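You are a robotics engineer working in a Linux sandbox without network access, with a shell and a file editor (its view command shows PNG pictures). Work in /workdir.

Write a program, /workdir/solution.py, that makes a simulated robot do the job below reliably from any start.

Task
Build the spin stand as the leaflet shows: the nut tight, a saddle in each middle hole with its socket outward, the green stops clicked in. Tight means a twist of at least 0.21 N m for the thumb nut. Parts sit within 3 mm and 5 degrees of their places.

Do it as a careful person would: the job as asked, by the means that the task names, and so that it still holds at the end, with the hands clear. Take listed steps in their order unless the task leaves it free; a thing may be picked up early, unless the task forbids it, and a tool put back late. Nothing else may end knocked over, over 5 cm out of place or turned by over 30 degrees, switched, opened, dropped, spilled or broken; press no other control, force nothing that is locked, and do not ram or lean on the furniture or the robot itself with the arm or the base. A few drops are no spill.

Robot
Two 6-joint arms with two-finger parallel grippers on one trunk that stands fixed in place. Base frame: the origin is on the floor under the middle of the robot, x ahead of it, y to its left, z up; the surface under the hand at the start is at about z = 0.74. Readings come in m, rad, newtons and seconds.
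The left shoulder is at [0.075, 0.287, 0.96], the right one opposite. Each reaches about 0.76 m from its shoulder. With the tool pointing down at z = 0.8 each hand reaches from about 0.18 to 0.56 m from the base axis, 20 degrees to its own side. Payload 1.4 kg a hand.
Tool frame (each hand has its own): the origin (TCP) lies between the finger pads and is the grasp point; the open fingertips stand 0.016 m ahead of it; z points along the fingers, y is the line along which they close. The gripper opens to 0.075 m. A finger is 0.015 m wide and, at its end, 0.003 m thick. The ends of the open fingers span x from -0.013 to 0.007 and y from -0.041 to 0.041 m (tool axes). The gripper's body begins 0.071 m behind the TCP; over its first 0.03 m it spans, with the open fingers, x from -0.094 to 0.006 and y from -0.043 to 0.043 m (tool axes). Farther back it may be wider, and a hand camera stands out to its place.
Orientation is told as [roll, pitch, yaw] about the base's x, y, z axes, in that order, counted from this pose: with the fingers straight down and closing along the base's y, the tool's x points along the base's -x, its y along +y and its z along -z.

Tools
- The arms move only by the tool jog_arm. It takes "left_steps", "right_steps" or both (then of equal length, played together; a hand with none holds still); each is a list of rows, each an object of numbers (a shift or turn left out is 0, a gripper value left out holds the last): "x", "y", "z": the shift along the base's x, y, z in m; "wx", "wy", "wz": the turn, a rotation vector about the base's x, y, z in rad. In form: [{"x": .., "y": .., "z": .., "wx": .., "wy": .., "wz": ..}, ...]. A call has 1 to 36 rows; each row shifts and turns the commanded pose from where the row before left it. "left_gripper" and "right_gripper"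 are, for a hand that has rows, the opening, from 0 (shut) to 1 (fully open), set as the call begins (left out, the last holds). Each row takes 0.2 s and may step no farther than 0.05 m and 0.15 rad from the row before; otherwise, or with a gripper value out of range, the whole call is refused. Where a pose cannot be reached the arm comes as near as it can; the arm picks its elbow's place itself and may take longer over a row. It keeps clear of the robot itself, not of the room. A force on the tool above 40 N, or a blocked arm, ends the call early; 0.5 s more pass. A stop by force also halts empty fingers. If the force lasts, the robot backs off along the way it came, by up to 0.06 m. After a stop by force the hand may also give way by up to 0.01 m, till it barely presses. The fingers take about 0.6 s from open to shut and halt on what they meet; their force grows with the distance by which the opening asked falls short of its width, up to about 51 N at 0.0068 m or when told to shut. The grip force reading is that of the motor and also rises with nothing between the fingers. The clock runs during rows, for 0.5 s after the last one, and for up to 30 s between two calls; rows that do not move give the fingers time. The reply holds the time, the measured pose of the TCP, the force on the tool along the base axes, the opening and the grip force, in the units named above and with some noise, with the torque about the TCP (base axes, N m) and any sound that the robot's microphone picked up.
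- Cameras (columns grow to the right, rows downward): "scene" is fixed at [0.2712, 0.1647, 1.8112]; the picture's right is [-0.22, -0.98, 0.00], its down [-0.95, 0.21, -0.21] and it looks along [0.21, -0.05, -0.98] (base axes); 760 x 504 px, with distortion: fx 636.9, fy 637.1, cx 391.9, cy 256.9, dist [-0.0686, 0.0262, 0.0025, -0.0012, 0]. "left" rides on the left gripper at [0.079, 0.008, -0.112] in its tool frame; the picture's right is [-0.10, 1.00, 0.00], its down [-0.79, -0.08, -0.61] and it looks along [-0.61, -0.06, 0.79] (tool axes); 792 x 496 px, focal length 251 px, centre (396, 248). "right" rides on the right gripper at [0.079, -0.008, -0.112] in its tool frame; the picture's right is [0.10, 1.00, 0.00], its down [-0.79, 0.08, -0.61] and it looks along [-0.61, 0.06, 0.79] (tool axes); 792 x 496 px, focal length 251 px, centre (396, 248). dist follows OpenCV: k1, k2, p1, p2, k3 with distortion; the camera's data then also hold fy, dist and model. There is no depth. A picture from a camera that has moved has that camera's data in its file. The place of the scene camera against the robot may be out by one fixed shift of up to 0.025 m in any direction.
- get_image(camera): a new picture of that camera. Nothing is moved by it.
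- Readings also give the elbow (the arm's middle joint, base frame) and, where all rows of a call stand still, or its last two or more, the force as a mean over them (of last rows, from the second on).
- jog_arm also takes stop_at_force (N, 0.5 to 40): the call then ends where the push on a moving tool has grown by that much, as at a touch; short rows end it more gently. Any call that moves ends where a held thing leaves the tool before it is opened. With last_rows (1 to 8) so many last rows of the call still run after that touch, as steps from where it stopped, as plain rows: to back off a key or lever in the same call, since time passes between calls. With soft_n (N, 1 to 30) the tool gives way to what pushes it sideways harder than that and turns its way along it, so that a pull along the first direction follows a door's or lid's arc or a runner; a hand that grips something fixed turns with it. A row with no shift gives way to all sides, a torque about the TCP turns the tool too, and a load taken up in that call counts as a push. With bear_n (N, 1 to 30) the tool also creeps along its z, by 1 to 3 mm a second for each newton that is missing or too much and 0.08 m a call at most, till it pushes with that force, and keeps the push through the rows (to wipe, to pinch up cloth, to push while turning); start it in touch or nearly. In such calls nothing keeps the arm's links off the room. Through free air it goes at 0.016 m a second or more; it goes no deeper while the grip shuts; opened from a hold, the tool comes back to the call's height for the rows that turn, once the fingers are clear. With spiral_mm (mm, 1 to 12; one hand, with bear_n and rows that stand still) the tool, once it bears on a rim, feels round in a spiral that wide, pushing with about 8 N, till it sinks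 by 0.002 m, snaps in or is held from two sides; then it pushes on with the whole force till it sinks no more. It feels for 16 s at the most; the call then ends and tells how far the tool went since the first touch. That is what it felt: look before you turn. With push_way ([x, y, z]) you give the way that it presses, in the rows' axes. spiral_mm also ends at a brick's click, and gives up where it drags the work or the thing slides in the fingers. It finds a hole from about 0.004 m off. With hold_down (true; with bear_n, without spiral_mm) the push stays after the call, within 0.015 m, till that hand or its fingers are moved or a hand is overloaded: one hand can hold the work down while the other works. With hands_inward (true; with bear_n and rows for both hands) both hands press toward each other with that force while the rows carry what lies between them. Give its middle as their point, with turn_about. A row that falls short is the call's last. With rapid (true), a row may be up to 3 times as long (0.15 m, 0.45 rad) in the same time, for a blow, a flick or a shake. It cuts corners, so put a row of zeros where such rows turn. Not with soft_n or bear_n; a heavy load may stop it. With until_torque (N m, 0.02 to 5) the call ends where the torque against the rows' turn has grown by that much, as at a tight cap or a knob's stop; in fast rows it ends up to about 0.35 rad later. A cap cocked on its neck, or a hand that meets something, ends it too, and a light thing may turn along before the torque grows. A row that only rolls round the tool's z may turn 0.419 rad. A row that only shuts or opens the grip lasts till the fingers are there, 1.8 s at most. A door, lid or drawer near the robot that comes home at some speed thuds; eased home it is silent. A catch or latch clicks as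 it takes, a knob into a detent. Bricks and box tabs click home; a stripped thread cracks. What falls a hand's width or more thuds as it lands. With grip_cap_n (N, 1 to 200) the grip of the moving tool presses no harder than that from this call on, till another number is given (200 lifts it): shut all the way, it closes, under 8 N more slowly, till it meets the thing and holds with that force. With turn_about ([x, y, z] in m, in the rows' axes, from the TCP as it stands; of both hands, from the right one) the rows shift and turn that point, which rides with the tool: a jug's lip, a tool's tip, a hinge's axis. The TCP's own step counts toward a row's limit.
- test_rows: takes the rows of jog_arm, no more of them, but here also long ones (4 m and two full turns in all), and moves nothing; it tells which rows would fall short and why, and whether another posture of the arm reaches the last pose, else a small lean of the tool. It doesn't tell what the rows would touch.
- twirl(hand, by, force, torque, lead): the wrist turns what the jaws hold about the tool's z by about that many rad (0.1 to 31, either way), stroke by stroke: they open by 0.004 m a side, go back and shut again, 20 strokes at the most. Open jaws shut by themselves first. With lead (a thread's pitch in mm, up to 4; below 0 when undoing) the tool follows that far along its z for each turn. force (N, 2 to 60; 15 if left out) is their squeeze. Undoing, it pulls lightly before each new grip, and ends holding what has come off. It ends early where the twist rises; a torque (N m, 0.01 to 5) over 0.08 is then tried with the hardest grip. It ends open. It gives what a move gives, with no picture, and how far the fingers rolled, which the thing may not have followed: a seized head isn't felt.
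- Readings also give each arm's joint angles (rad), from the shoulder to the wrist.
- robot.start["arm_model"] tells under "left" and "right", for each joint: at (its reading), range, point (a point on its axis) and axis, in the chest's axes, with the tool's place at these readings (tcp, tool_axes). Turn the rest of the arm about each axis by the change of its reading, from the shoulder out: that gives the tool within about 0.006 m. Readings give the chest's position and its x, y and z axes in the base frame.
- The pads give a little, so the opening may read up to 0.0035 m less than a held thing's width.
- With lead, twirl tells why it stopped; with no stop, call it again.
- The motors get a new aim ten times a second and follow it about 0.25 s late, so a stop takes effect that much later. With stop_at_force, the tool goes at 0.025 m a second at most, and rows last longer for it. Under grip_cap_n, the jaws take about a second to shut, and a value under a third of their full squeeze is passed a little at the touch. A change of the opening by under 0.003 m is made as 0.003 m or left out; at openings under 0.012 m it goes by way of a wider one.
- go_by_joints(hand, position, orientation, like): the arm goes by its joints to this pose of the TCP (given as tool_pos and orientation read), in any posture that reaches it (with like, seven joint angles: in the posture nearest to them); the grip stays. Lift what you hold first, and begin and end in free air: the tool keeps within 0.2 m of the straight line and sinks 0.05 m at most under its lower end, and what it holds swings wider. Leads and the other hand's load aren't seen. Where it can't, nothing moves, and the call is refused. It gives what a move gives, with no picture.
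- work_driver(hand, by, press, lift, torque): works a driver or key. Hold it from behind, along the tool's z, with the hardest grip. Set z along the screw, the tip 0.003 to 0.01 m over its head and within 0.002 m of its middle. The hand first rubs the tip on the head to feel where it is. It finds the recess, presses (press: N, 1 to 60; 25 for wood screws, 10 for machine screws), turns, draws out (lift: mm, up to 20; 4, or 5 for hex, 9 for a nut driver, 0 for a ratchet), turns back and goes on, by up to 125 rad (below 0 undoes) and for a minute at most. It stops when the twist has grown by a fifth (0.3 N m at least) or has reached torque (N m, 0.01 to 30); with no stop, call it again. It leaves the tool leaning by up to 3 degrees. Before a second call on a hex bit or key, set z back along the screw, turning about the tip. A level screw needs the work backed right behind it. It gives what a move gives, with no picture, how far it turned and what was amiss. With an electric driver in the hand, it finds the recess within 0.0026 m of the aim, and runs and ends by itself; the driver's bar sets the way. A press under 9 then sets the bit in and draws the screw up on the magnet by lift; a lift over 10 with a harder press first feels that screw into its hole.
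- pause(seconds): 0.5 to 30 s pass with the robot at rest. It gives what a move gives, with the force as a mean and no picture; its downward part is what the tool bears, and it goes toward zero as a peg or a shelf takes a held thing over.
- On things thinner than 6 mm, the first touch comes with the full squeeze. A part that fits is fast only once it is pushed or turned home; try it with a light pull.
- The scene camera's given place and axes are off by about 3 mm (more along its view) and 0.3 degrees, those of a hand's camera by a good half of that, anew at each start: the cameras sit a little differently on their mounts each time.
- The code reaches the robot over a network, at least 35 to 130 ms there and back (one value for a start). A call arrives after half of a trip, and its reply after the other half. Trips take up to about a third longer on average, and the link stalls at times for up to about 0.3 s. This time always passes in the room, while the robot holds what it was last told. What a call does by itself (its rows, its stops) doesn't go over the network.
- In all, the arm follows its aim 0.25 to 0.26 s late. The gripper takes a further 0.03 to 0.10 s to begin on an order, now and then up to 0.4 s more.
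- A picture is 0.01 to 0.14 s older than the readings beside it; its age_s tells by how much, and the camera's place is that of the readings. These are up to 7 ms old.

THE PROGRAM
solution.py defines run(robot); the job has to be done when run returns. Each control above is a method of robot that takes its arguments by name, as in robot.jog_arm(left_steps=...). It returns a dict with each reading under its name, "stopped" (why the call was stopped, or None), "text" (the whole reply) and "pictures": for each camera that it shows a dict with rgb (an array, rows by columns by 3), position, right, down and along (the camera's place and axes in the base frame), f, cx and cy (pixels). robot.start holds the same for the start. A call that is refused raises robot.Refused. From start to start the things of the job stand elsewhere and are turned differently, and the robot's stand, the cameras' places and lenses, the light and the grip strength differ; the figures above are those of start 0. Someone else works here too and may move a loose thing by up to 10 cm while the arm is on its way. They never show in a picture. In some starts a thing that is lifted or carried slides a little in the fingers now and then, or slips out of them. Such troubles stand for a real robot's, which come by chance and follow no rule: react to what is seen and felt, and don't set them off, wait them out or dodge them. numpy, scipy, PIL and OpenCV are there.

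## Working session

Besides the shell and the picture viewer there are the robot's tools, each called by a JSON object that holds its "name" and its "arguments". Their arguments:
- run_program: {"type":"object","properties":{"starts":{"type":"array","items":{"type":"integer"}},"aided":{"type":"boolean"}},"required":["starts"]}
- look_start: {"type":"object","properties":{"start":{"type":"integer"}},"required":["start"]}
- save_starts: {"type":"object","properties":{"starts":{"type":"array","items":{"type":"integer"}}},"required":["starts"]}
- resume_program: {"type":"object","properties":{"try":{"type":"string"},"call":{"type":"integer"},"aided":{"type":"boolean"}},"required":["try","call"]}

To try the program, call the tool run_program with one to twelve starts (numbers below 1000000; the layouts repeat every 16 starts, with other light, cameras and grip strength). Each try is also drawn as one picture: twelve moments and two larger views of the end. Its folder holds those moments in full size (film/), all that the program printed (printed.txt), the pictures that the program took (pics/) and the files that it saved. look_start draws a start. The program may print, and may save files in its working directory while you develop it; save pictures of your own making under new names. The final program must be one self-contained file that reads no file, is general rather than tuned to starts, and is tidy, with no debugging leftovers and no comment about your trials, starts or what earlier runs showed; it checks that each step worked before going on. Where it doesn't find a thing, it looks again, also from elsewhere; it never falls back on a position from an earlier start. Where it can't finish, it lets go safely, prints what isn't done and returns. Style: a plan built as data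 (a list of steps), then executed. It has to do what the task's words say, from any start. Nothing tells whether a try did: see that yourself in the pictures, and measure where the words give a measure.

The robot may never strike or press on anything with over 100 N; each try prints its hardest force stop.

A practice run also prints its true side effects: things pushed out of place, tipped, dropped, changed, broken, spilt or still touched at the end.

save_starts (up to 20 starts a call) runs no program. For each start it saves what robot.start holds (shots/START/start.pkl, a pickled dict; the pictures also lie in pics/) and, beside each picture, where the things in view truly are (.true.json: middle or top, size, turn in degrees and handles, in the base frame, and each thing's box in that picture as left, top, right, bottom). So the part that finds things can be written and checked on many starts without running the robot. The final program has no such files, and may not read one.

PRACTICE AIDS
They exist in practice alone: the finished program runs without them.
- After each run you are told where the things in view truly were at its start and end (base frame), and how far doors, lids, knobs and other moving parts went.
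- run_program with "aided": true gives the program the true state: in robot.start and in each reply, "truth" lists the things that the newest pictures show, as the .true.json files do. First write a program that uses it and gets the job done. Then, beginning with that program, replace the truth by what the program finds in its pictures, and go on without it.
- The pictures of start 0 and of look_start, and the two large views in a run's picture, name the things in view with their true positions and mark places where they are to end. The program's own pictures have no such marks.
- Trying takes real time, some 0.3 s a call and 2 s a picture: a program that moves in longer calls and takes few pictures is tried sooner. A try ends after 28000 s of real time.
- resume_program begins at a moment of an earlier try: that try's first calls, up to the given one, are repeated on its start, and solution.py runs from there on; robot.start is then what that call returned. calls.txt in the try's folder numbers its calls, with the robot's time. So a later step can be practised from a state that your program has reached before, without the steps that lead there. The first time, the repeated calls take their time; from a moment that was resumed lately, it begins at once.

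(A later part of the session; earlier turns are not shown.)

```bash
cd /workdir; cat src/k_builder.py
```

```text
# ---------------------------------------------------------------- building

HOVER = 5 * MM
TIGHT = 0.45
DRAG_FORCE = 3
UNCLICKED = 5.7 * MM


class Builder(Observer):
    """The skills that the plan's steps name."""

    def reach(self, move):
        """Comes down round a thing with open fingers."""
        hand, thing = move.hand, move.thing
        grip = inverse(thing.frame) @ move.tool
        top = carry(thing.frame, thing.kind.shape.corners)[:, 2].max()
        up = way_up(move.tool)
        hover = np.clip(top + 18 * MM - move.tool[2, 3] + move.opening / 2 * abs(move.tool[2, 1]), 8 * MM, 28 * MM) * up

        def goal(view):
            tool = (self.refit_carrier if thing.mounted else self.refit_lying)(hand, view, thing) @ grip
            change = step_between(move.tool, tool)
            if not thing.mounted and (length(change[:3]) > 6 * MM or length(change[3:]) > 0.2):
                raise Surprise(f"the {thing.kind.name} lies otherwise")
            return shifted(tool, hover)

        self.go(hand, shifted(move.tool, (0.04 if thing.mounted else 0.08) * up), move.opening)
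        over = self.align(hand, goal, PAD, 1 if thing.mounted else 2)
        hand.glide_to(shifted(over, -hover))

    def take(self, move):
        hand, thing = move.hand, move.thing
        self.reach(move)
        if hand.held_up > 6 * MM or hand.force[2] > 16:
            raise Trouble(f"a finger came down on something at the {thing.kind.name}")
        hand.set_opening(0)
        if abs(hand.opening + 1 * MM - move.width) > 4.5 * MM:
            hand.set_opening(move.opening)
            raise Trouble(f"the fingers missed the {thing.kind.name}")
        view = self.look(hand)
        pads = view.tool @ pose(PAD)
        off = step_between(np.eye(4), inverse(pads) @ thing.frame @ inverse(move.held) @ pose(PAD))
        hand.held = nudged(pose(PAD), off * (1, 0, 1, 1, 1, 0)) @ pose(-PAD) @ move.held
        hand.load, hand.width = thing, move.width
        hand.rise(25 * MM)

    def let_go(self, hand, play=7 * MM):
        hand.set_opening(hand.width + play)
        hand.load = None
        hand.rise(30 * MM)

    def slip_on(self, hand, over, seat, carrier, local, gap):
        """Lowers a held thing from over its seat, feeling for the hole if need be. Tells whether it may be let go."""
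        def engaged():
            view = self.look(hand)
            height = (self.refit_held(hand, view) - self.refit_carrier(hand, view, carrier) @ local)[2, 3]
            return height < max(min(gap + 4 * MM, seat.travel - 2.5 * MM), seat.travel - 7 * MM)

        depth = seat.travel - gap + 1 * MM
        for part in [part for part in np.array([4.5, 9, 22, 36]) * MM if part < depth - 2.5 * MM] + [depth]:
            hand.glide_to(shifted(over, -(HOVER + part) * Z), SLOW / 2 if part < 11 * MM else SLOW)
            if hand.held_up > 7 * MM or hand.force[2] > 9:
                break
        if engaged():
            return True
        hand.feel_down()
        return engaged()

    def click(self, hand, over, depth):
        """Pushes a stop from over its socket ever harder, but not so hard that the stand tips. Tells whether it clicked."""
        half, home = (shifted(over, -(HOVER + part) * Z) for part in (depth / 2, depth))
        hand.heard = ""
        hand.glide_to(half, SLOW / 2)
        for force in range(4, 25, 4):
            if "snap" not in hand.heard and hand.force[2] < 18:
                hand.press(half, force)
        for force in (4, 0):
            hand.press(home if "snap" in hand.heard else half, force)
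        return "snap" in hand.heard

    def plug_in(self, hand, over, seat, saddle):
        """Pushes a held stop into its socket. Tells whether it clicked, or else sticks there so that the saddle lifts with it."""
        hand.load.fast = self.click(hand, over, seat.travel)
        if hand.load.fast:
            return True
        pushed = hand.tool
        hand.glide_to(shifted(pushed, 7 * MM * Z))
        view = self.look(hand)
        sticks = 3 * MM < self.offset_of([view], saddle, self.in_front(hand, view, saddle))[2] < 12 * MM
        for force in (4, 0) if sticks else ():
            hand.press(pushed, force)
        return sticks

    def set_down(self, hand, seat, carrier, local, gap):
        """Brings a held thing into its seat, and keeps hold of it."""
        above, planned = (seat.travel + HOVER) * Z, hand.held

        def goal(view):
            held = inverse(view.tool) @ self.refit_held(hand, view)
            slide = step_between(planned, hand.held)
            if length(slide[:3]) > 4 * MM or length(slide[3:]) > 0.1:
                raise Surprise(f"the {hand.load.kind.name} has slid in the fingers")
            return shifted(self.refit_carrier(hand, view, carrier) @ local, above) @ inverse(held)

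        self.go(hand, shifted(carrier.frame @ local, above + 12 * MM * Z) @ inverse(hand.held), hand.opening)
        over = self.align(hand, goal, hand.held[:3, 3], 3)
        if not (self.plug_in(hand, over, seat, carrier) if seat.clicks else self.slip_on(hand, over, seat, carrier, local, gap)):
            hand.glide_to(shifted(over, 8 * MM * Z))
            hand.setbacks.append(over)
            raise Surprise(f"the {hand.load.kind.name} has missed its place")

    def put_down(self, hand, spots, costs):
        """Lays the held thing on the best of some free spots of the table."""
        self.refit_held(hand, self.look(hand))
        index, gap = self.world.choose_frame(hand, spots, ON_TABLE, costs)
        self.go(hand, shifted(spots[index], 30 * MM * Z) @ inverse(hand.held), hand.opening)
        over = self.align(hand, lambda view: shifted(spots[index], 10 * MM * Z) @ inverse(hand.held), PAD, 1)
        hand.glide_to(shifted(over, (gap - 11 * MM) * Z))
        hand.load.frame, hand.load.detours = spots[index], hand.load.detours + 3
        self.let_go(hand)

    def lay_aside(self, move):
        self.take(move)
        self.put_down(move.hand, *move.spots)

    def drag(self, thing):
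        """Draws a bar over the table with shut fingertips, for as long as it follows as planned."""
        if thing.kind not in (SILVER_ARM, BLACK_ARM):
            raise Trouble(f"no way to bring the {thing.kind.name} to its place")
        hand, tools, frames = plan_drag(self.world, thing)
        self.reach(Move(hand, thing, tools[0], 0.0))
        lag = (hand.aimed - tools[0])[:3, 3]
        for last in range(7, len(tools) + 7, 7):
            last = min(last, len(tools) - 1)
            hand.press(shifted(tools[max(last - 7, 0):last + 1], lag), DRAG_FORCE)
            view = self.look(hand)
            reached = length((tools - view.tool)[:last + 1, :2, 3]).argmin()
            lag[:2] += 0.5 * (tools[last] - view.tool)[:2, 3]
            thing.frame = frames[reached]
            self.refit_lying(hand, view, thing, 6 * MM)
            if length(carry(thing.frame, SPINE) - carry(frames[reached], SPINE)).max() > 15 * MM:
                break
        hand.press(hand.tool, 0)
        hand.rise(60 * MM)
        self.refit_lying(hand, self.look(hand), thing, 4 * MM)

    def make_room(self):
        """Lays aside the small parts that would be hard to take from under the rotor."""
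        for seat in () if self.world.rotor else (SADDLE_SEAT, PEG_SEAT):
            for move in iter(lambda: self.world.early_move(seat), None):
                self.lay_aside(move)

    def free_hands(self):
        """Lets go of whatever the hands hold, and parks them."""
        for hand in sorted(self.hands, key=lambda hand: hand.busy):
            if not hand.parked:
                hand.setbacks.append(hand.tool)
            if hand.lost_load:
                self.world.things.remove(hand.load)
                hand.load = None
            if hand.load:
                self.put_down(hand, *self.world.spots(hand.load, hand.load.kind.poses[-1]))
            elif self.world.things and not hand.parked:
                hand.set_opening(hand.opening + 7 * MM)
                hand.rise(30 * MM)
            hand.busy = False
            self.park(hand)

    def turn_rotor(self, angle):
        move = next(self.world.rotor_grips(self.hands, angle), None)
        if move is None:
            raise Trouble("no grip to turn the rotor by")
        hand = move.hand
        self.reach(move)
        hand.set_opening(0 if move.thing.kind is HUB else move.width + 2 * MM)
        hand.follow(hand.joints_for(self.world.spin(np.linspace(0, angle, 30)) @ hand.aimed), 0.4)
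        self.world.turn_rotor(angle)
        hand.set_opening(move.opening)
        hand.rise(25 * MM)
        self.refit_carrier(hand, self.look(hand), move.thing)

    def fetch(self, seat):
        """Gets a part for a seat into a hand, and gives that hand."""
        for _ in range(12):
            move = self.world.next_move(seat)
            try:
                if move.hand is None:
                    self.drag(move.thing)
                elif move.turn:
                    self.turn_rotor(move.turn)
                elif move.spots:
                    self.lay_aside(move)
                else:
                    self.take(move)
                    return move.hand
            except Surprise:
                if any(hand.load for hand in self.hands):
                    raise
        raise Trouble(f"no good grip on the {seat.kind.name}")

    def mount(self, seat):
        hand = self.fetch(seat)
        thing, free = hand.load, self.world.free_seats(seat)
        for _ in range(4):
            index, gap = self.world.choose_frame(hand, self.world.seat_frames(seat), seat)
            carrier, local = free[index]
            with contextlib.suppress(Surprise):
                self.set_down(hand, seat, carrier, local, gap)
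                break
        else:
            raise Trouble(f"the {thing.kind.name} doesn't go into its place")
        thing.frame, thing.mounted = carrier.frame @ local, True
        try:
            self.let_go(hand, 18 * MM if seat.clicks else 7 * MM)
            self.check_seated(hand, thing, seat, thing if thing.kind in (HUB, SILVER_ARM, BLACK_ARM) else carrier)
        except Trouble:
            thing.mounted = False
            raise
        for hand in self.hands:
            hand.setbacks = []

    def check_seated(self, hand, thing, seat, guide):
        view = self.look(hand)
        self.refit_carrier(hand, view, guide)
        if not seat.holds(self.offset_of([view], thing, self.in_front(hand, view, thing))):
            raise Trouble(f"the {thing.kind.name} doesn't sit right")

    def press_home(self, stop):
        """Pushes with shut fingertips on a stop that stands in its socket without having clicked."""
        world = self.world
        saddle = min(world.all(SADDLE, True), key=lambda saddle: length(saddle.place - stop.place))

        def approach(turn=0.0):
            return fingertip_tools(world, stop, carry(world.spin(turn) @ stop.frame, [(STOP_TOP + UNCLICKED + HOVER) * Z]))

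        if not approach():
            self.turn_rotor(next(filter(approach, TURNS), np.pi))
        hand, (tool,) = approach()
        self.reach(Move(hand, saddle, tool, 0.0))
        self.click(hand, hand.aimed, UNCLICKED)
        hand.rise(25 * MM)
        self.check_seated(hand, stop, SADDLE_SEAT, saddle)
        stop.fast = True

    def fill(self, seat):
        """Mounts parts till no seat of this kind is free, and sees that those which click have done so."""
        while True:
            for thing in self.world.all(seat.kind, True):
                if seat.clicks and not thing.fast:
                    self.press_home(thing)
            if not self.world.free_seats(seat):
                return
            self.mount(seat)

    def tighten(self):
        """Screws the nut down stroke by stroke, while the other hand keeps the rotor from turning."""
        hub, nut = self.world.all(HUB)[0], self.world.all(NUT)[0]
        if nut.fast:
            return
        (holder, hand, arc), planned = self.world.plan_screwing(), hub.place
        self.reach(holder)
        holder.hand.set_opening(holder.width + 3 * MM)
        holder.hand.busy = True
        middle = arc[len(arc) // 2]
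        self.go(hand, shifted(middle, 0.04 * Z), SCREWING_OPENING)
        over = self.align(hand, lambda view: shifted(middle, self.refit_carrier(hand, view, hub)[:3, 3] - planned + 0.02 * Z), PAD, 2)
        hand.glide_to(shifted(over, -0.02 * Z))
        arc, lift, seated = shifted(arc, (hand.aimed - middle)[:3, 3]), 0.0, False
        for _ in range(1000 // len(arc)):
            joints = hand.joints_for(shifted(arc, lift * Z))
            back = joints[length(joints - hand.aim).argmin()::-1]
            hand.play(np.vstack([hand.aim, paced(hand.side, [hand.aim, *back], 1.0)]), SCREWING_OPENING)
            lift += 0.4 * (arc[0] - hand.tool)[2, 3]
            hand.set_opening(0)
            if not seated:
                seated = hand.play(paced(hand.side, joints, 0.6), until_torque=0.3)
            elif self.pull_tight(hand, joints):
                break
            else:
                seated = False
        else:
            raise Trouble("the nut doesn't come tight")
        hand.set_opening(SCREWING_OPENING)
        hand.rise(30 * MM)
        nut.frame = hub.frame @ raised(64)
        self.check_seated(hand, nut, NUT_SEAT, hub)
        nut.fast = True
        self.park(hand)
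        holder.hand.busy = False
        holder.hand.set_opening(holder.opening)
        holder.hand.rise(25 * MM)
        self.refit_carrier(holder.hand, self.look(holder.hand), holder.thing)

    def pull_tight(self, hand, joints):
        """Turns on in small steps till the twist, read at rest, is enough."""
        for aim in joints[1:]:
            hand.play([aim] * 2)
            if hand.twist > TIGHT:
                return True
        return False

    def inspect(self):
        self.survey()
        if self.world.next_seat() or not all(stop.fast for stop in self.world.all(PEG)):
            raise Trouble("a part is not in its place")


# ---------------------------------------------------------------- the job

# A step that is done already does nothing, so after any trouble the plan is begun anew.
PLAN = [
    ("freeing the hands", Builder.free_hands),
    ("looking over the table", Builder.survey),
    ("making room for the rotor", Builder.make_room),
    ("the lower bearing ring", Builder.fill, LOWER_RING_SEAT),
    ("the ball cage", Builder.fill, CAGE_SEAT),
    ("the upper bearing ring", Builder.fill, UPPER_RING_SEAT),
    ("the red hub", Builder.fill, HUB_SEAT),
    ("the silver arm", Builder.fill, SILVER_SEAT),
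    ("the black arm", Builder.fill, BLACK_SEAT),
    ("the clamp disc", Builder.fill, DISC_SEAT),
    ("the thumb nut", Builder.fill, NUT_SEAT),
    ("tightening the thumb nut", Builder.tighten),
    ("the saddles", Builder.fill, SADDLE_SEAT),
    ("the green stops", Builder.fill, PEG_SEAT),
    ("the last look", Builder.inspect),
]
TRIES = 6


def run(robot):
    carry_out(Builder(robot), PLAN)


def carry_out(builder, plan):
    """Goes through the plan till it is done, or has failed TRIES times with no further part mounted."""
    failures, reached = collections.Counter(), 0
    while max(failures.values(), default=0) < TRIES:
        try:
            for index, (name, skill, *arguments) in enumerate(plan):
                reached = max(reached, index)
                skill(builder, *arguments)
            print("The spin stand is built.")
            return
        except Exception as trouble:
            print(f"Trouble with {name}: {trouble}")
            failures[len(builder.world.rotor)] += 1
        builder.free_hands()
    print("Not done:", ", ".join(step[0] for step in plan[reached:]))
```

```bash
cd /workdir; cat src/j_eyes.py
```

```text
# ---------------------------------------------------------------- looking and moving about

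# Place, yaw, lean and roll of the left hand; the right one's are mirrored.
PARK = ((0.2, 0.5, 0.98), 0.6, 0.0, 0.0)
LOOKOUTS = (((0.37, 0.10, 0.91), -0.3, 0.0, 0.0), ((0.37, 0.36, 0.91), 0.3, 0.0, 0.15),
            ((0.55, 0.38, 0.90), 0.1, 0.4, -0.2), ((0.56, 0.16, 0.90), 0.2, 0.45, 0.1),
            ((0.47, 0.01, 0.91), -0.9, 0.35, 0.0))
LOOKOUT_SHIFTS = ((0, 0, 0), (-0.05, 0.05, 0), (0.02, -0.05, 0.01), (-0.09, -0.02, 0), (0, 0.09, 0.02))


def station(hand, place, yaw, lean, roll):
    return pose(np.multiply(place, (1, hand.outward, 1)), tool_axes(yaw * hand.outward, lean, roll * hand.outward))


def held_doubt(hand, tool, shift, spin):
    """The covariance of a held thing that may have slid between the pads and turned about them."""
    lever = carry(tool, PAD) - carry(tool, hand.held[:3, 3])
    return spread((shift, 0.3 * MM, shift), (0.02, spin, 0.02), lever, tool[:3, :3])


class Observer:
    """Moves the hands through free air, and keeps the world's model true to their pictures."""

    def __init__(self, robot):
        self.robot = robot
        self.hands = [Hand(robot, side) for side in ("left", "right")]
        self.world, self.map, self.scene_pose = World(self.hands), None, None
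        self.surveys = 0

    def travel(self, hand, tool, opening):
        """Takes a hand through free air. Its fingers move only once it has risen."""
        up, onward = self.world.route(hand, tool, opening)
        if hand.load or abs(opening - hand.opening) < 3 * MM:
            hand.follow([*up, *onward], 0.6 if hand.load else 1.0)
        else:
            if np.ptp(up, axis=0).any():
                hand.follow(up, 1.0)
            hand.follow(onward, 1.0, opening)
        hand.learn_aim(1.0)

    def go(self, hand, tool, opening):
        for other in self.hands:
            if other is not hand and not other.busy:
                self.park(other)
        self.travel(hand, tool, opening)

    def park(self, hand):
        if not hand.parked:
            self.travel(hand, station(hand, *PARK), hand.opening)
            hand.parked = True

    def look(self, hand):
        view = hand.picture()
        self.map.place(view, hand.errors)
        view.tool = view.pose @ inverse(hand.errors.eye)
        return view

    def tour(self, hand, shift):
        """Views from a hand's lookouts, after which it parks."""
        views = []
        for (place, *angles), opening in zip(LOOKOUTS, itertools.cycle((FULL_OPENING, 0.035))):
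            self.go(hand, station(hand, place + shift, *angles), opening)
            views.append(self.look(hand))
        self.park(hand)
        return views

    def survey(self):
        """Looks over the table, from elsewhere each time, and finds the things that aren't known or have moved."""
        for hand in self.hands:
            self.park(hand)
        views = [View(self.robot.get_image(camera="scene")["pictures"]["scene"])]
        shift = LOOKOUT_SHIFTS[self.surveys % len(LOOKOUT_SHIFTS)] + 0.04 * Z * bool(self.world.all(HUB, True))
        first, self.surveys = not self.world.things, self.surveys + 1
        if first:
            self.map = SpeckleMap(views[0])
        else:
            self.map.prepare(views[0])
            views[0].pose = self.scene_pose
        for hand in self.hands:
            own = self.tour(hand, shift)
            if first:
                hand.find_eye(own)
            views += [view for view in own if view.hits]
        if first:
            self.set_up(views)
        else:
            self.review_stand(views)
        self.find_loose_things(views)

    def set_up(self, views):
        """Maps the table and finds what stands fixed on it."""
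        self.map.refine(views, {hand.side: hand.errors for hand in self.hands})
        self.scene_pose = views[0].pose
        self.world.table = Solid(np.vstack([self.map.spots - Z, self.map.spots + Z]))
        for fit in search(views, BASE, 1, []):
            self.world.things = [Thing(BASE, fit.frame), Thing(JIG, find_jig(views, fit.frame).frame)]
        if not self.world.things:
            raise Trouble("the base is not in sight")

    def find_loose_things(self, views):
        """Finds the leaflet and the parts that aren't mounted anew: by their colours, where they were, or where they belong."""
        world = self.world
        old = [thing for thing in world.things if thing.kind not in (BASE, JIG) and not thing.mounted]
        world.things = [thing for thing in world.things if thing not in old]
        posts = [world.all(JIG)[0].frame @ pose(np.r_[post, 0] * MM) @ ON_TRAY[0] for post in POSTS]
        for kind in (LEAFLET,) + PARTS:
            before, missing, seat = [thing for thing in old if thing.kind is kind], kind.count - len(world.all(kind)), world.next_seat()
            due = self.surveys > 1 and seat is not None and seat.kind is kind
            hints = [thing.frame for thing in before] + posts * (kind.poses is ON_TRAY)
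            hints += list(shifted(world.seat_frames(seat)[::len(seat.poses) // 5 + 1], 3 * MM * Z)) if due else []
            for fit in search(views, kind, missing, world.shapes(), hints, world.table) if missing else ():
                detours = [thing.detours for thing in before if length(thing.place - fit.frame[:3, 3]) < 0.04]
                world.things.append(Thing(kind, fit.frame, detours=max(detours, default=0)))
                if due and world.free_seats(seat):
                    world.settle(world.things[-1], seat)

    def fit_mounted(self, views, thing, others, spin=0.05, turn=0.0, rise=0.0):
        frame = shifted(self.world.spin(turn) @ thing.frame, rise * Z)
        return fit_shape(best_views(views, thing.kind.shape, frame), thing.kind.shape, frame,
                         spread((MM, MM, 2 * MM), (0.02, 0.02, spin * (len(thing.kind.yaws) > 1 or thing.kind is HUB))), others)

    def offset_of(self, views, thing, others):
        """The step from a mounted thing's pose to where it is seen, there or somewhat higher. Far off if it isn't seen."""
        low, high = (self.fit_mounted(views, thing, others, rise=rise) for rise in (0, 7 * MM))
        fit = high if high.quality > 1.1 * low.quality else low
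        return step_between(thing.frame, fit.frame) if fit.quality > GOOD_FIT else np.ones(6)

    def review_stand(self, views):
        """Finds where the base stands and how the rotor is turned, and forgets the saddles and stops that aren't in place."""
        world = self.world
        for fit in search(views, BASE, 1, [], [world.all(BASE)[0].frame]):
            world.shift_stand(fit.frame[:3, 3] - world.axis)
        guides = world.all(SILVER_ARM, True) or world.all(HUB, True)
        riders = world.all(SADDLE, True) + world.all(PEG, True)

        def trial(angle):
            fit = self.fit_mounted(views, guides[0], world.shapes(guides[0], turn=angle), 0.15, angle)
            angle = wrap(yaw_of(fit.frame) - yaw_of(guides[0].frame))
            worth = sum(self.fit_mounted(views, thing, world.shapes(thing, turn=angle), turn=angle).quality
                        for thing in riders if fit.quality > GOOD_FIT)
            return 3 * fit.quality + worth - 0.05 * abs(angle), angle

        if guides:
            world.turn_rotor(max(map(trial, steps_of(20, 360)))[1])
        for thing in riders:
            if not SADDLE_SEAT.holds(self.offset_of(views, thing, world.shapes(thing))):
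                world.things.remove(thing)

    def in_front(self, hand, view, *without):
        """All that may hide a thing in a hand's view, apart from that hand's gripper."""
        load = [(hand.load.kind.shape, view.tool @ hand.held)] if hand.load and hand.load not in without else []
        return self.world.obstacles(hand, *without) + load

    def refit_lying(self, hand, view, thing, shift=2 * MM):
        """Updates a loose thing from a view. One that isn't near its place is forgotten."""
        fit = fit_lying([view], thing.kind, thing.frame, self.in_front(hand, view, thing), shift, 0.06, 1.08)
        if fit.quality > GOOD_FIT:
            thing.frame = fit.frame
        elif fit.points >= 12:
            self.world.things.remove(thing)
            raise Trouble(f"the {thing.kind.name} is not where it was")
        return thing.frame

    def fit_held(self, hand, view, shift, spin):
        others = self.in_front(hand, view, hand.load) + [(view.gripper, view.tool)]
        return fit_shape([view.unmasked()], hand.load.kind.shape, view.tool @ hand.held,
                         held_doubt(hand, view.tool, shift, spin), others)

    def refit_held(self, hand, view):
        """Where the load is in a view. If it has slid in the fingers, its grip is updated."""
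        best = close = self.fit_held(hand, view, 0.6 * MM, 0.015)
        for shift, spin, unless in ((4 * MM, 0.15, 1), (9 * MM, 0.4, SURE_FIT)):
            if best.quality < unless:
                wide = self.fit_held(hand, view, shift, spin)
                best = wide if wide.quality > max(1.25 * best.quality, SURE_FIT) else best
        if best is not close:
            hand.held = inverse(view.tool) @ best.frame
        return best.frame

    def refit_carrier(self, hand, view, carrier):
        """Where the base or a part of the rotor is in a view. The stand's place and the rotor's turn are updated."""
        world = self.world
        telling = carrier.kind is not BASE and not (carrier.kind is HUB and world.all(SILVER_ARM, True))
        for spin in (0.15, 0.02) if telling else (0.002,):
            doubt = spread((1.2 * MM, 1.2 * MM, 0.3 * MM), (0.003, 0.003, spin), world.axis + 0.08 * Z - carrier.place)
            fit = fit_shape([view], carrier.kind.shape, carrier.frame, doubt, self.in_front(hand, view, carrier))
            if fit.quality > GOOD_FIT and telling:
                world.turn_rotor(wrap(yaw_of(fit.frame) - yaw_of(carrier.frame)))
        if fit.quality > GOOD_FIT:
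            world.shift_stand(0.4 * (fit.frame - carrier.frame)[:3, 3])
        elif fit.points > 50:
            raise Trouble(f"the {carrier.kind.name} is not where it was")
        return fit.frame

    def align(self, hand, find_goal, point, samples):
        """Brings the aim onto the tool pose that find_goal tells from a view, and gives that pose.

        The arm jitters, so it comes down some times. point is what has to be exact, in the tool's frame.
        """
        joints = hand.aim
        for count in range(1, samples + 5):
            view = self.look(hand)
            goal = hand.tool @ inverse(view.tool) @ find_goal(view)
            change = step_between(hand.errors.tool(joints) @ pose(point), goal @ pose(point))
            if count > 2 and length(change[:3]) < 2.5 * MM:
                goal = hand.errors.tool((joints + hand.errors.joints(goal)) / 2)
            joints, miss = hand.errors.joints(goal), step_between(hand.aimed @ pose(point), goal @ pose(point))
            if count > samples and length(miss[:2]) < 1.2 * MM / samples and length(miss[3:]) < 0.02:
                break
            hand.sink_to(shifted(goal, (count == 1) * 3 * MM * Z))
            hand.learn_aim(max(1 / count, 0.3))
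        if length(miss[:2]) > 3 * MM or length(miss[3:]) > 0.08:
            hand.setbacks.append(goal)
            raise Surprise(f"the {hand.side} hand doesn't get to its goal")
        return goal
```

```bash
cd /workdir; cat src/i_planning.py | head -270
```

```text
# ---------------------------------------------------------------- ways to take a thing

@dataclass
class Pinches:
    """Where the pads may hold a kind: rows of point (3), closing axis (3), width and cost.

    give is how much higher they still hold it. Pinches that cost ROUGH or more, and those that are
    slanted, rolled or skewed (degrees), serve only to put the thing down elsewhere.
    """
    rows: list
    give: float
    rolls: tuple = (0,)
    skews: tuple = (0, -12, 12, -24, 24, -35, 35)


ROUGH = 5


def all_round(height, width, cost=0):
    return [(0, 0, height, np.cos(angle), np.sin(angle), 0, width, cost) for angle in steps_of(10, 180)]


ARM_PINCHES = Pinches([(x * end, 0, z, 0, 1, 0, 22, cost) for end in (-1, 1) for x, z, cost in (
    (20, 8.5, 0), (37, 7.5, 1), (50, 7.5, 2.5), (70, 7.5, ROUGH + 1), (90, 7.5, ROUGH + 3))],
    4.5, (0, -6, 6, -11, 11, -15, 15, -20, 20, -26, 26), (0,))
PINCHES = {
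    RING: Pinches(all_round(4.5, 36), 3.5), CAGE: Pinches(all_round(5, 36), 2.5), DISC: Pinches(all_round(4.2, 40), 3.5),
    HUB: Pinches(all_round(49, 55.6), 3), NUT: Pinches(all_round(9, 31), 4),
    SILVER_ARM: ARM_PINCHES, BLACK_ARM: ARM_PINCHES,
    SADDLE: Pinches([(0, 0, 11, 0, 1, 0, 31.8, 0), (0, 0, 16, 1, 0, 0, 43.7, 1.5)], 5, (0, -8, 8)),
    PEG: Pinches(all_round(22, 15.8) + all_round(13, 15.8, ROUGH + 2) + all_round(27, 15.8, ROUGH + 2)
                 + [(0, 0, 14.6, 0, 0, 1, 29.3, ROUGH)], 3.5),
}
TURNING_PINCHES = Pinches([(x * end, 0, 7.5, 0, 1, 0, 22, cost) for end in (-1, 1) for x, cost in (
    (138, 0), (100, 0.2), (55, 0.4))], 3)


class Grips:
    """Tool poses that take a thing as it lies, and how it would then lie in the tool's frame."""

    def __init__(self, thing, pinches, rough):
        rows = np.array([row for row in pinches.rows if rough or row[7] < ROUGH], float)
        rows = rows[np.abs(rows[:, 3:6] @ thing.frame[2, :3]) < (0.62 if rough else 0.22)]
        rolls, skews = (pinches.rolls, pinches.skews) if rough else ((0,), (0,))
        row, sign, lean, roll, skew = (values.ravel() for values in np.meshgrid(
            np.arange(len(rows)), (-1, 1), np.arange(-40, 53, 4) * DEG, np.array(rolls) * DEG, np.array(skews) * DEG))
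        points, axes = carry(thing.frame, rows[row, :3] * MM), sign[:, None] * rows[row, 3:6] @ thing.frame[:3, :3].T
        yaw, slant = np.arctan2(-axes[:, 0], axes[:, 1]), np.arcsin(axes[:, 2])
        self.tools, in_line = (pose(points - turned @ PAD, turned) for turned in (
            tool_axes(yaw + skew, lean, slant + roll), tool_axes(yaw, lean, slant + roll)))
        self.held = inverse(in_line) @ thing.frame
        self.width = rows[row, 6] * MM
        self.give = pinches.give * MM - self.width / 2 * np.abs(np.sin(roll))
        self.cost = (rows[row, 7] + ((lean - 8 * DEG) / (40 * DEG)) ** 2 + (slant / (20 * DEG)) ** 2
                     + (roll / (18 * DEG)) ** 2 + (skew / (15 * DEG)) ** 2)


# ---------------------------------------------------------------- planning among the things

TRUNK = Shape([box(None, (-100, 125), (-400, 400), (400, 970))])
COLUMN = np.array([5, 11, 19, 28, 38, 50, 64, 80, 100, 125]) * MM
SPARE = 0.7 * MM
DIRECT = 6.0
SCREWING_HEIGHT = 120.5 * MM
SCREWING_OPENING = 48 * MM
TURNS = tuple(np.array([0, -30, 30, -60, 60, -90, 90, -120, 120, -150, 150, 180]) * DEG)


@dataclass
class Move:
    """A way to take a thing and to set it down, after turning the rotor by turn.

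    spots are poses on the table with their costs, if the thing is only to be laid elsewhere.
    """
    hand: Hand
    thing: Thing
    tool: np.ndarray = None
    opening: float = None
    width: float = None
    held: np.ndarray = None
    turn: float = 0.0
    cost: float = 0.0
    spots: tuple = None


def posture_cost(hand, tools, firmness=1):
    """The cost of tool poses that leave the joints little room, or are like ones at which a step has failed."""
    room = hand.room(tools)
    cost = np.where(room > 0.02 + 0.02 * firmness, firmness * (np.maximum(0.3 - room, 0) / 0.2) ** 2, np.inf)
    for tool in hand.setbacks:
        cost = cost + 2.5 * ((length((tools - tool)[..., :2, 3]) < 0.04) & ((tools * tool)[..., :3, :3].sum((-1, -2)) > 2.9))
    return cost


def seat_cost(hand, tools, frames, seat):
    """The cost of setting a thing down: best with the camera well above it, and the fingers steep."""
    sight = unit((tools @ hand.errors.eye)[..., :3, 3] - frames[..., :3, 3])
    posture = np.maximum(*(posture_cost(hand, shifted(tools, height * Z), 3) for height in (0, seat.travel + 8 * MM)))
    return (posture + (np.arccos(np.clip(sight[..., 2], -1, 1)) / (55 * DEG)) ** 4
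            + (np.arccos(np.clip(-tools[..., 2, 2], -1, 1)) / (60 * DEG)) ** 4)


def distances(points, obstacles):
    """How far points are from the obstacles and the table, which the fingertips may graze."""
    result = points[..., 2] - TABLE + 1.5 * MM
    for shape, frame in obstacles:
        result = np.minimum(result, shape.distance(frame, points))
    return result


def gripper_clearance(tools, opening, obstacles):
    middles, radii = gripper_balls(opening)
    return (distances(carry(tools, middles), obstacles) - radii).min(-1)


def outer_balls(count=36):
    """The indices of some of the gripper's balls that lie far apart, the fingertips first."""
    middles = gripper_balls(0.04)[0]
    chosen = list(np.flatnonzero((middles[:, 2] > 13 * MM) & (np.abs(middles[:, 1]) > 0.021) & (np.abs(middles[:, 0] - MM) > 4 * MM)))
    while len(chosen) < count:
        chosen.append(length(middles[:, None] - middles[chosen]).min(-1).argmax())
    return chosen


OUTER_BALLS = outer_balls()


def may_clear(tools, openings, obstacles, most):
    """A quick first check of many tool poses: whether rising by most might set them free."""
    middles, radii = gripper_balls(openings, OUTER_BALLS)
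    return (distances(carry(tools, middles), obstacles) - radii).min(-1, initial=1) + most > SPARE


def rise_to_clear(tool, opening, obstacles, most):
    """How far a tool pose has to rise to be free, with a way up from it that gets ever wider; None if it can't."""
    middles, radii = gripper_balls(opening)
    points = carry(tool, middles)
    room = distances(points, obstacles) - radii
    if room.min() + most < SPARE:
        return None
    rises, near = np.arange(0, max(most, 0) + 1e-6, 0.5 * MM), room < most + SPARE
    free = (distances(points[near] + np.outer(rises, Z)[:, None], obstacles) - radii[near] >= SPARE).all(-1)
    if not free.any():
        return None
    rise = rises[free.argmax()]
    column = shifted(tool, rise * Z + np.outer(COLUMN, way_up(tool)))
    return rise if (gripper_clearance(column, opening, obstacles) > np.minimum(0.1 * COLUMN, 8 * MM)).all() else None


def arm_shapes(hand, joints, opening):
    """The gripper and the links of an arm, as the other one's obstacles."""
    places = link_frames(hand.side, joints + hand.errors.values[5:])[0]
    cube = np.array(list(itertools.product((-0.035, 0.035), repeat=3)))
    links = [Solid((places[first:first + 2, None] + cube).reshape(-1, 3)) for first in (1, 2, 3)]
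    return [(gripper_bulk(opening), hand.errors.tool(joints)), (Shape(links), np.eye(4))]


def arm_clearance(hand, joints, opening, obstacles):
    """The clearance of the gripper, its load and the forearm for rows of joint angles."""
    middles, radii = gripper_balls(opening)
    if hand.load:
        edges = hand.load.kind.shape.edges
        load = carry(hand.held, edges[::len(edges) // 100 + 1, 0])
        middles, radii = np.vstack([middles, load]), np.r_[radii, np.zeros(len(load))]
    places = link_frames(hand.side, joints + hand.errors.values[5:])[0]
    forearm = np.linspace(places[:, 2], places[:, 3], 6, axis=1)
    points = np.concatenate([carry(hand.errors.tool(joints), middles), forearm], 1)
    return np.minimum((distances(points, obstacles) - np.r_[radii, np.full(6, 0.04)]).min(-1), joint_room(hand.side, joints) + 0.02)


def reaches_above(hand, tool, height):
    return hand.room(shifted(tool, height * Z)) > 0.02


class World:
    """The things on the table, and plans for moving among them."""

    def __init__(self, hands):
        self.hands, self.things, self.table = hands, [], None

    def all(self, kind, mounted=None):
        return [thing for thing in self.things if thing.kind is kind and mounted in (None, thing.mounted)]

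    @property
    def axis(self):
        return self.all(BASE)[0].place

    @property
    def rotor(self):
        return [thing for thing in self.things if thing.mounted]

    def spin(self, angle):
        """The motion of the rotor as it turns by an angle."""
        return flat_pose(self.axis, angle) @ pose(-self.axis)

    def turn_rotor(self, angle):
        for thing in self.rotor:
            thing.frame = self.spin(angle) @ thing.frame

    def shift_stand(self, shift):
        for thing in self.rotor + self.all(BASE):
            thing.frame = shifted(thing.frame, shift * (1, 1, 0))

    def free_seats(self, seat):
        """The carriers, with the poses on them, that no part has taken yet."""
        carriers = [thing for thing in self.things if thing.kind in seat.carriers and (thing.mounted or thing.kind is BASE)]
        return [(carrier, local) for carrier in carriers for local in seat.poses
                if all(length(thing.place - carry(carrier.frame, local[:3, 3])) > 8.5 * MM for thing in self.all(seat.kind, True))]

    def seat_frames(self, seat):
        return np.array([carrier.frame @ local for carrier, local in self.free_seats(seat)])

    def next_seat(self):
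        return next((seat for seat in SEATS if self.free_seats(seat)), None)

    def settle(self, thing, seat):
        """Counts a thing as mounted if it sits in one of the free seats."""
        frames = self.seat_frames(seat)
        steps = step_between(frames, thing.frame)
        best = (length(steps[:, :3]) + 0.02 * length(steps[:, 3:])).argmin()
        if seat.holds(steps[best]):
            thing.frame, thing.mounted = frames[best], True

    def foreseen(self, seat):
        """The world as it will be when the saddles' or the stops' turn has come."""
        world = copy.copy(self)
        world.things = [thing for thing in self.things if thing.kind in (BASE, JIG, LEAFLET, PEG, seat.kind)]
        for earlier in (HUB_SEAT, SILVER_SEAT, BLACK_SEAT, NUT_SEAT) + (SADDLE_SEAT,) * 4 * (seat is PEG_SEAT):
            world.things.append(Thing(earlier.kind, world.seat_frames(earlier)[0], mounted=True))
        return world

    def shapes(self, *without, turn=0.0):
        """Shape and frame of all that stands on the table."""
        spin = self.spin(turn) if turn else np.eye(4)
        return [(thing.kind.shape, spin @ thing.frame if thing.mounted else thing.frame) for thing in self.things
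                if thing not in without and all(thing is not hand.load for hand in self.hands)]

    def obstacles(self, hand, *without, turn=0.0):
        others = [shape for other in self.hands if other is not hand and other.busy
                  for shape in arm_shapes(other, other.joints, other.opening)]
        return self.shapes(*without, turn=turn) + others + [(TRUNK, np.eye(4))]

    def route(self, hand, tool, opening):
        """Joint angles that lead to a pose: those straight up, and those across as low as is safe and straight down.

        The way across stays over the height of the loose parts, since they may have been moved.
        """
        tallest = 80 if self.all(HUB, False) and hand.load not in self.all(HUB) else 20
        layer = Shape([box(None, (190, 900), (-780, 780), (0, tallest))]), pose(TABLE * Z)
        obstacles, start, best = self.obstacles(hand), hand.aimed, (0, None)
        for extra in (0, 0.02, 0.045, 0.07, 0.1, 0.13, 0.17, 0.22):
            level = min(start[2, 3], tool[2, 3]) + extra
            up, down = (hand.joints_for(shifted(end, np.outer(np.linspace(0, max(level - end[2, 3], 0), 5), Z)))
                        for end in (start, tool))
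            across = np.linspace(up[-1], down[-1], int(np.abs(down[-1] - up[-1]).max() / 0.04) + 2)
            room = min(arm_clearance(hand, across, width, obstacles).min() for width in {opening, hand.opening})
            room = min(room, max(arm_clearance(hand, across, opening, [layer]).min() + 7 * MM, 8 * MM))
            if room > best[0]:
                best = room, (up[1:], down[::-1])
            if room > 12 * MM:
                break
        if best[1] is None:
            raise Trouble(f"no free way for the {hand.side} hand")
        return best[1]

    def take(self, hand, thing, grips, index, turn):
        """The grip of that index, opened and raised as far as it has to be; None if it isn't free."""
        obstacles = self.obstacles(hand, turn=turn)
        for play in (14 * MM, 8 * MM, 22 * MM):
            opening = min(grips.width[index] + play, FULL_OPENING)
```

```bash
cd /workdir; cat src/i_planning.py | tail -n +271
```

```text
            dip = (opening - grips.width[index]) / 2 * abs(grips.tools[index][2, 1])
            rises = [rise_to_clear(grips.tools[index], width, obstacles, grips.give[index] + dip) for width in (opening, opening - 5 * MM)]
            if None not in rises:
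                rise = max(max(rises) - dip, 0)
                tool = shifted(grips.tools[index], rise * Z)
                held = shifted(grips.held[index], -rise * tool[2, :3])
                move = Move(hand, thing, tool, opening, grips.width[index], held, turn)
                return move if reaches_above(hand, tool, 0.03) else None
        return None

    def in_sight(self, hand, tools, thing, turn):
        """Whether the camera sees a loose thing past the rotor, from just over these tool poses."""
        part = np.linspace(0.3, 1, 12)[:, None]
        lines = thing.middle + part * ((tools @ hand.errors.eye)[:, None, :3, 3] + 15 * MM * Z - thing.middle)
        rotor = [(other.kind.shape, self.spin(turn) @ other.frame) for other in self.rotor]
        return (distances(lines, rotor) > 5 * MM + 15 * MM * (1 - part[:, 0])).all(-1)

    def gap(self, hand, thing, held, width, frame, drop, turn=0.0):
        """How far above a frame a held thing has to be let go; None if that is more than drop."""
        tool, obstacles = shifted(frame, min(drop, 0) * Z) @ inverse(held), self.obstacles(hand, thing, turn=turn)
        gaps = [rise_to_clear(tool, opening, obstacles, max(drop, 0)) for opening in (width - 1 * MM, width + 7 * MM)]
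        return None if None in gaps else max(gaps)

    def plan(self, thing, frames, seat, costs=0.0):
        """The best move that takes a thing to one of the frames, which are on the rotor or ON_TABLE."""
        rough, drop = seat is ON_TABLE, seat.drop - 1.5 * MM
        grips, best = Grips(thing, PINCHES[thing.kind], rough), Move(None, thing, cost=np.inf)
        for hand in self.hands:
            prices = grips.cost + posture_cost(hand, grips.tools)
            usable = np.argsort(prices)[:np.isfinite(prices).sum()]
            still = self.obstacles(hand, thing, *self.rotor)
            usable = usable[may_clear(grips.tools[usable], grips.width[usable] + 6 * MM, still, grips.give[usable])][:600]
            for turn in self.turns(thing):
                extra = 0.0 if turn == 0 else 1.5 + abs(turn) / 2
                obstacles, places = self.obstacles(hand, thing, turn=turn), frames if rough else self.spin(turn) @ frames
                chosen = usable[extra + prices[usable] + np.min(costs) < best.cost - 0.3]
                chosen = chosen[thing.aloft | self.in_sight(hand, grips.tools[chosen], thing, turn)]
                chosen = chosen[may_clear(grips.tools[chosen], grips.width[chosen] + 6 * MM, obstacles, grips.give[chosen])][:250]
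                tools = places @ inverse(grips.held[chosen])[:, None]
                totals = extra + prices[chosen, None] + costs + seat_cost(hand, tools, places, seat)
                order = np.argsort(totals, None)[:min(1500, (totals < best.cost).sum())]
                grip, place = np.unravel_index(order, totals.shape)
                free = may_clear(tools[grip, place], grips.width[chosen[grip]] + 7 * MM, obstacles, drop)
                moves, checks = {}, 0
                for row, column in zip(grip[free], place[free]):
                    if row not in moves:
                        moves[row] = self.take(hand, thing, grips, chosen[row], turn)
                    move = moves[row]
                    if move and self.gap(hand, thing, move.held, move.width, places[column], drop, turn) is not None:
                        best, move.cost = move, totals[row, column]
                    checks += move is not None
                    if best is move or checks + len(moves) > 80:
                        break
        return best

    def spots(self, thing, lying):
        """Poses on the bare table at which a thing would lie well clear of all others and of the rotor's sweep."""
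        places = np.array([(x, y, TABLE) for x in np.arange(0.27, 0.62, 0.03) for y in np.arange(-0.48, 0.49, 0.03)])
        yaws = np.array(steps_of(20, 360) if len(thing.kind.yaws) > 1 else steps_of(60, 360))
        frames = (flat_pose(places[:, None], yaws) @ lying).reshape(-1, 4, 4)
        points = carry(frames, thing.kind.shape.inside(thing.kind.colour)[::3] / 0.65 - thing.kind.shape.middle * 0.54)
        sweep = 0.16 if thing.kind in (SADDLE, PEG) or self.all(SILVER_ARM, True) else 0.07
        room = np.min([shape.distance(frame, points) for shape, frame in self.shapes(thing)]
                      + [length(points[..., :2] - self.axis[:2]) - sweep, -self.table.distance(points) - 10 * MM], (0, 2))
        return frames[room > 20 * MM], (np.maximum(60 * MM - room, 0)[room > 20 * MM] / (30 * MM)) ** 2

    def good_spots(self, thing, seat, frames):
        """Free spots with their costs: low where the thing can be taken well to one of a seat's frames."""
        lying = thing.kind.poses[-1]
        spots, costs = self.spots(thing, lying)
        grips = Grips(Thing(thing.kind, lying), PINCHES[thing.kind], False)
        places = np.concatenate([self.spin(turn) @ frames[::len(frames) // 40 + 1] for turn in TURNS[:5]])
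        onward = np.full(len(spots), np.inf)
        for hand in self.hands:
            chosen = np.argsort(grips.cost)[:600:1 + len(grips.cost) // 300]
            prices = grips.cost[chosen] + seat_cost(hand, places @ inverse(grips.held[chosen])[:, None], places, seat).min(-1)
            for index in np.argsort(prices)[:40:4]:
                onward = np.minimum(onward, prices[index] + posture_cost(hand, spots @ inverse(grips.held[chosen[index]])))
        best = np.argsort(costs + 2 * onward)[:600:2]
        return spots[best], (costs + 2 * onward)[best]

    def turns(self, thing):
        """The turns of the rotor that may help with a part."""
        helpful = self.all(SILVER_ARM, True) or (self.all(HUB, True) and not thing.kind.round)
        return TURNS if helpful and not thing.aloft else TURNS[:1]

    def plan_aside(self, thing, seat, frames):
        """A move that lays a thing where it can be taken well to one of a seat's frames."""
        spots, costs = self.good_spots(thing, seat, frames)
        move = self.plan(thing, spots, ON_TABLE, costs)
        move.spots = spots, costs
        return move

    def next_move(self, seat):
        """The best move toward filling a seat: straight there, or else by way of a better spot. It has no hand if there is none."""
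        frames, things = self.seat_frames(seat), self.all(seat.kind, False)
        if not things:
            raise Trouble(f"no {seat.kind.name} in sight")
        things = [thing for thing in things if thing.aloft] or things
        best = min((self.plan(thing, frames, seat) for thing in things), key=lambda move: move.cost)
        for thing in things:
            if best.cost > DIRECT + thing.detours:
                aside = self.plan_aside(thing, seat, frames)
                if aside.hand and (best.hand is None or aside.cost < best.cost + ROUGH):
                    return aside
        return best

    def early_move(self, seat):
        """A move that lays a thing aside now, because the rotor would make that harder; None if none does."""
        later = self.foreseen(seat)
        frames = later.seat_frames(seat)
        for thing in self.all(seat.kind, False):
            if not thing.detours and length(thing.place - self.axis) < 0.24 and later.plan(thing, frames, seat).cost > DIRECT:
                move = self.plan_aside(thing, seat, frames)
                if move.cost < later.plan_aside(thing, seat, frames).cost - 1:
                    return move
        return None

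    def choose_frame(self, hand, frames, seat, costs=0.0):
        """For a held thing: the index of the best frame that it can be brought to, and the gap there."""
        totals = costs + seat_cost(hand, frames @ inverse(hand.held), frames, seat)
        for index in np.argsort(totals)[:min(300, np.isfinite(totals).sum())]:
            gap = self.gap(hand, hand.load, hand.held, hand.width, frames[index], seat.drop)
            if gap is not None:
                return index, gap
        raise Trouble(f"the {hand.load.kind.name} can't be set down as it is held")

    def rotor_grips(self, hands, angle):
        """Grips on the rotor with which it can be turned by an angle, best first: those that leave its middle free."""
        arms = self.all(SILVER_ARM, True) + self.all(BLACK_ARM, True)
        spins = self.spin(np.linspace(0, angle, int(abs(angle) / 0.15) + 2))
        options = []
        for thing in arms or self.all(HUB, True):
            grips = Grips(thing, TURNING_PINCHES if arms else PINCHES[HUB], False)
            off_axis = length((carry(grips.tools, BODY_BALLS[:, :3] * MM) - self.axis)[..., :2]).min(-1)
            for hand in hands:
                costs = grips.cost + posture_cost(hand, spins[:, None] @ grips.tools).max(0)
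                costs += (np.maximum(0.17 - off_axis, 0) / 0.03) ** 2
                options += [(costs[index], hand, thing, grips, index) for index in np.flatnonzero(np.isfinite(costs))]
        for cost, hand, thing, grips, index in sorted(options, key=lambda option: option[0])[:200]:
            move = self.take(hand, thing, grips, index, 0.0)
            still = self.obstacles(hand, *self.rotor)
            if move and gripper_clearance(spins @ move.tool, move.opening, still).min() > 5 * MM \
                    and reaches_above(hand, spins[-1] @ move.tool, 0.03):
                move.cost = cost
                yield move

    def stroke(self, hand, lean, holder):
        """The longest clockwise arc of tool poses round the nut that keeps clear of the holding hand."""
        axes = tool_axes(np.arange(180, -180, -4) * DEG, lean)
        tools = pose(self.axis + SCREWING_HEIGHT * Z - axes @ PAD, axes)
        joints = hand.errors.joints(tools)
        free = (hand.room(tools) > 0.09) & reaches_above(hand, tools, 0.03)
        other = arm_shapes(holder.hand, holder.hand.errors.joints(holder.tool), holder.opening)
        free[free] = arm_clearance(hand, joints[free], SCREWING_OPENING, other) > 12 * MM
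        runs = [list(run) for usable, run in itertools.groupby(range(len(free)), free.__getitem__) if usable]
        return tools[max(runs, key=len, default=[])[:40]]

    def plan_screwing(self):
        """A grip that holds the rotor, the other hand, and its stroke round the nut."""
        options = []
        for hand, other in (self.hands, self.hands[::-1]):
            for holder in itertools.islice(self.rotor_grips([other], 0.0), 0, 24, 3):
                options += [(holder, hand, self.stroke(hand, lean * DEG, holder)) for lean in (18, 26)]
        return max(options, key=lambda option: len(option[2]) - 4 * option[0].cost)


# ---------------------------------------------------------------- dragging a bar that lies out of reach

STRIDE = 5 * MM
GYRATION = 0.095
SPINE = np.outer(np.linspace(-0.144, 0.144, 25), X)
FINGERTIPS = np.array([(x, y * side, z + 0.6) for x, y, z in FINGER_END for side in (-1, 1)]) * MM


def floor_plan(world, thing):
    """A function that tells how far points are from what a bar on the table has to keep off."""
    def reader(room):
        return lambda points: room[tuple(np.clip(np.rint((points[..., :2] - CORNER) / CELL).astype(int), 0, np.array(CELLS) - 1).T)].T

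    grid = np.stack(np.meshgrid(*map(np.arange, CELLS), [0], indexing="ij"), -1)[:, :, 0] * CELL + np.r_[CORNER, TABLE + 3 * MM]
    fields = [-world.table.distance(grid)] + [other.kind.shape.distance(other.frame, grid) - (other.kind is not JIG) * 4 * MM
                                              for other in world.things if other is not thing and not other.mounted]
    return reader(np.min([field + max(12 * MM - reader(field)(carry(thing.frame, SPINE)).min(), 0) for field in fields], 0))


def strokes(frame, room):
    """Ways to draw a point of a bar along it and then aside: the points, the bar's poses and which of them it gets to."""
    handle, veer, strides, bend = (values.ravel() for values in np.meshgrid(
        np.array([-135, -85, -35, 35, 85, 135]) * MM, np.arange(-9, 10, 3) * DEG, (0, 4, 10, 18, 26, 34, 42, 50),
        np.array([-120, -90, -65, -40, -20, 20, 40, 65, 90, 120]) * DEG))
    handles, yaw, poses, free = np.outer(handle, X), np.full(len(handle), yaw_of(frame)), [], []
    place, ahead = carry(frame, handles), yaw + np.pi * (handle < 0)
    for count in range(80):
        poses.append(flat_pose(place, yaw) @ pose(-handles))
        free.append(room(carry(poses[-1], SPINE)).min(-1) > 9.5 * MM)
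        heading = ahead + np.where(count < strides, veer, bend)
        place = place + STRIDE * turn(np.outer(heading, Z)) @ X
        yaw = yaw + STRIDE * np.sin(heading - yaw) * handle / (handle ** 2 + GYRATION ** 2)
    return handles, np.stack(poses, 1), np.minimum.accumulate(np.stack(free, 1), 1)


def ease_of_taking(hands, kind, frames, room):
    """For poses of a bar on the table: the joints' room in its best grip, less for a slanted one."""
    grips = Grips(Thing(kind, np.eye(4)), Pinches(PINCHES[kind].rows, 0, (0, -13, 13), (0,)), True)
    chosen = np.random.default_rng(0).permutation(len(grips.tools))[:300]
    tools = frames[:, None] @ grips.tools[chosen]
    fingers = room(carry(tools, PAD + np.outer((-1, 1), Y) * 19 * MM)).min(-1)
    ease = np.max([hand.room(tools) for hand in hands], 0)
    return (np.minimum(ease, 0.25) - 0.01 * grips.cost[chosen] - (fingers < 2 * MM)).max(-1)


def fingertip_tools(world, thing, points):
    """The best hand, with its poses, to put the shut fingertips on a row of points; None if neither can."""
    axes = tool_axes(*(values.ravel() * DEG for values in np.meshgrid(np.arange(-180, 180, 15), np.arange(-40, 45, 10), np.arange(-50, 55, 5))))
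    tips = FINGERTIPS @ axes.transpose(0, 2, 1)
    tools = pose(points - tips[np.arange(len(tips)), tips[..., 2].argmin(-1)][:, None], axes[:, None])
    options = []
    for hand in world.hands:
        costs = posture_cost(hand, tools[:, np.linspace(0, len(points) - 1, 5).astype(int)]).max(-1) + 10 * (1 + axes[:, 2, 2])
        options += [(costs[index], hand, tools[index]) for index in np.flatnonzero(np.isfinite(costs))]
    for _, hand, path in sorted(options, key=lambda option: option[0])[:20]:
        if gripper_clearance(path, 0.0, world.obstacles(hand, thing)).min() > 3 * MM:
            return hand, path
    return None


def plan_drag(world, thing):
    """A hand, its poses and the poses of a bar that it drags to where that can be taken, or nearer to it."""
    room = floor_plan(world, thing)
    handles, poses, free = strokes(thing.frame, room)
    free[:, :-1] &= ~free[:, 1:] | (np.arange(free.shape[1] - 1) % 8 == 0)
    steps, ways = np.nonzero(free.T)
    ends = poses[ways, steps]
    first = np.unique(np.rint(np.c_[ends[:, :2, 3] / (4 * MM, 15 * MM), yaw_of(ends) / 0.04]), axis=0, return_index=True)[1]
    first = np.sort(first)[::len(first) // 1500 + 1]
    worth = ease_of_taking(world.hands, thing.kind, ends[first], room) - 0.25 * STRIDE * steps[first]
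    for index in first[np.argsort(-worth)[:min(40, (worth > worth[0]).sum())]]:
        frames = poses[ways[index], :steps[index] + 1]
        found = fingertip_tools(world, thing, carry(frames, (handles[ways[index]] + 10 * MM * Z)[None])[:, 0])
        if found:
            return *found, frames
    raise Trouble(f"the {thing.kind.name} lies out of reach")
```

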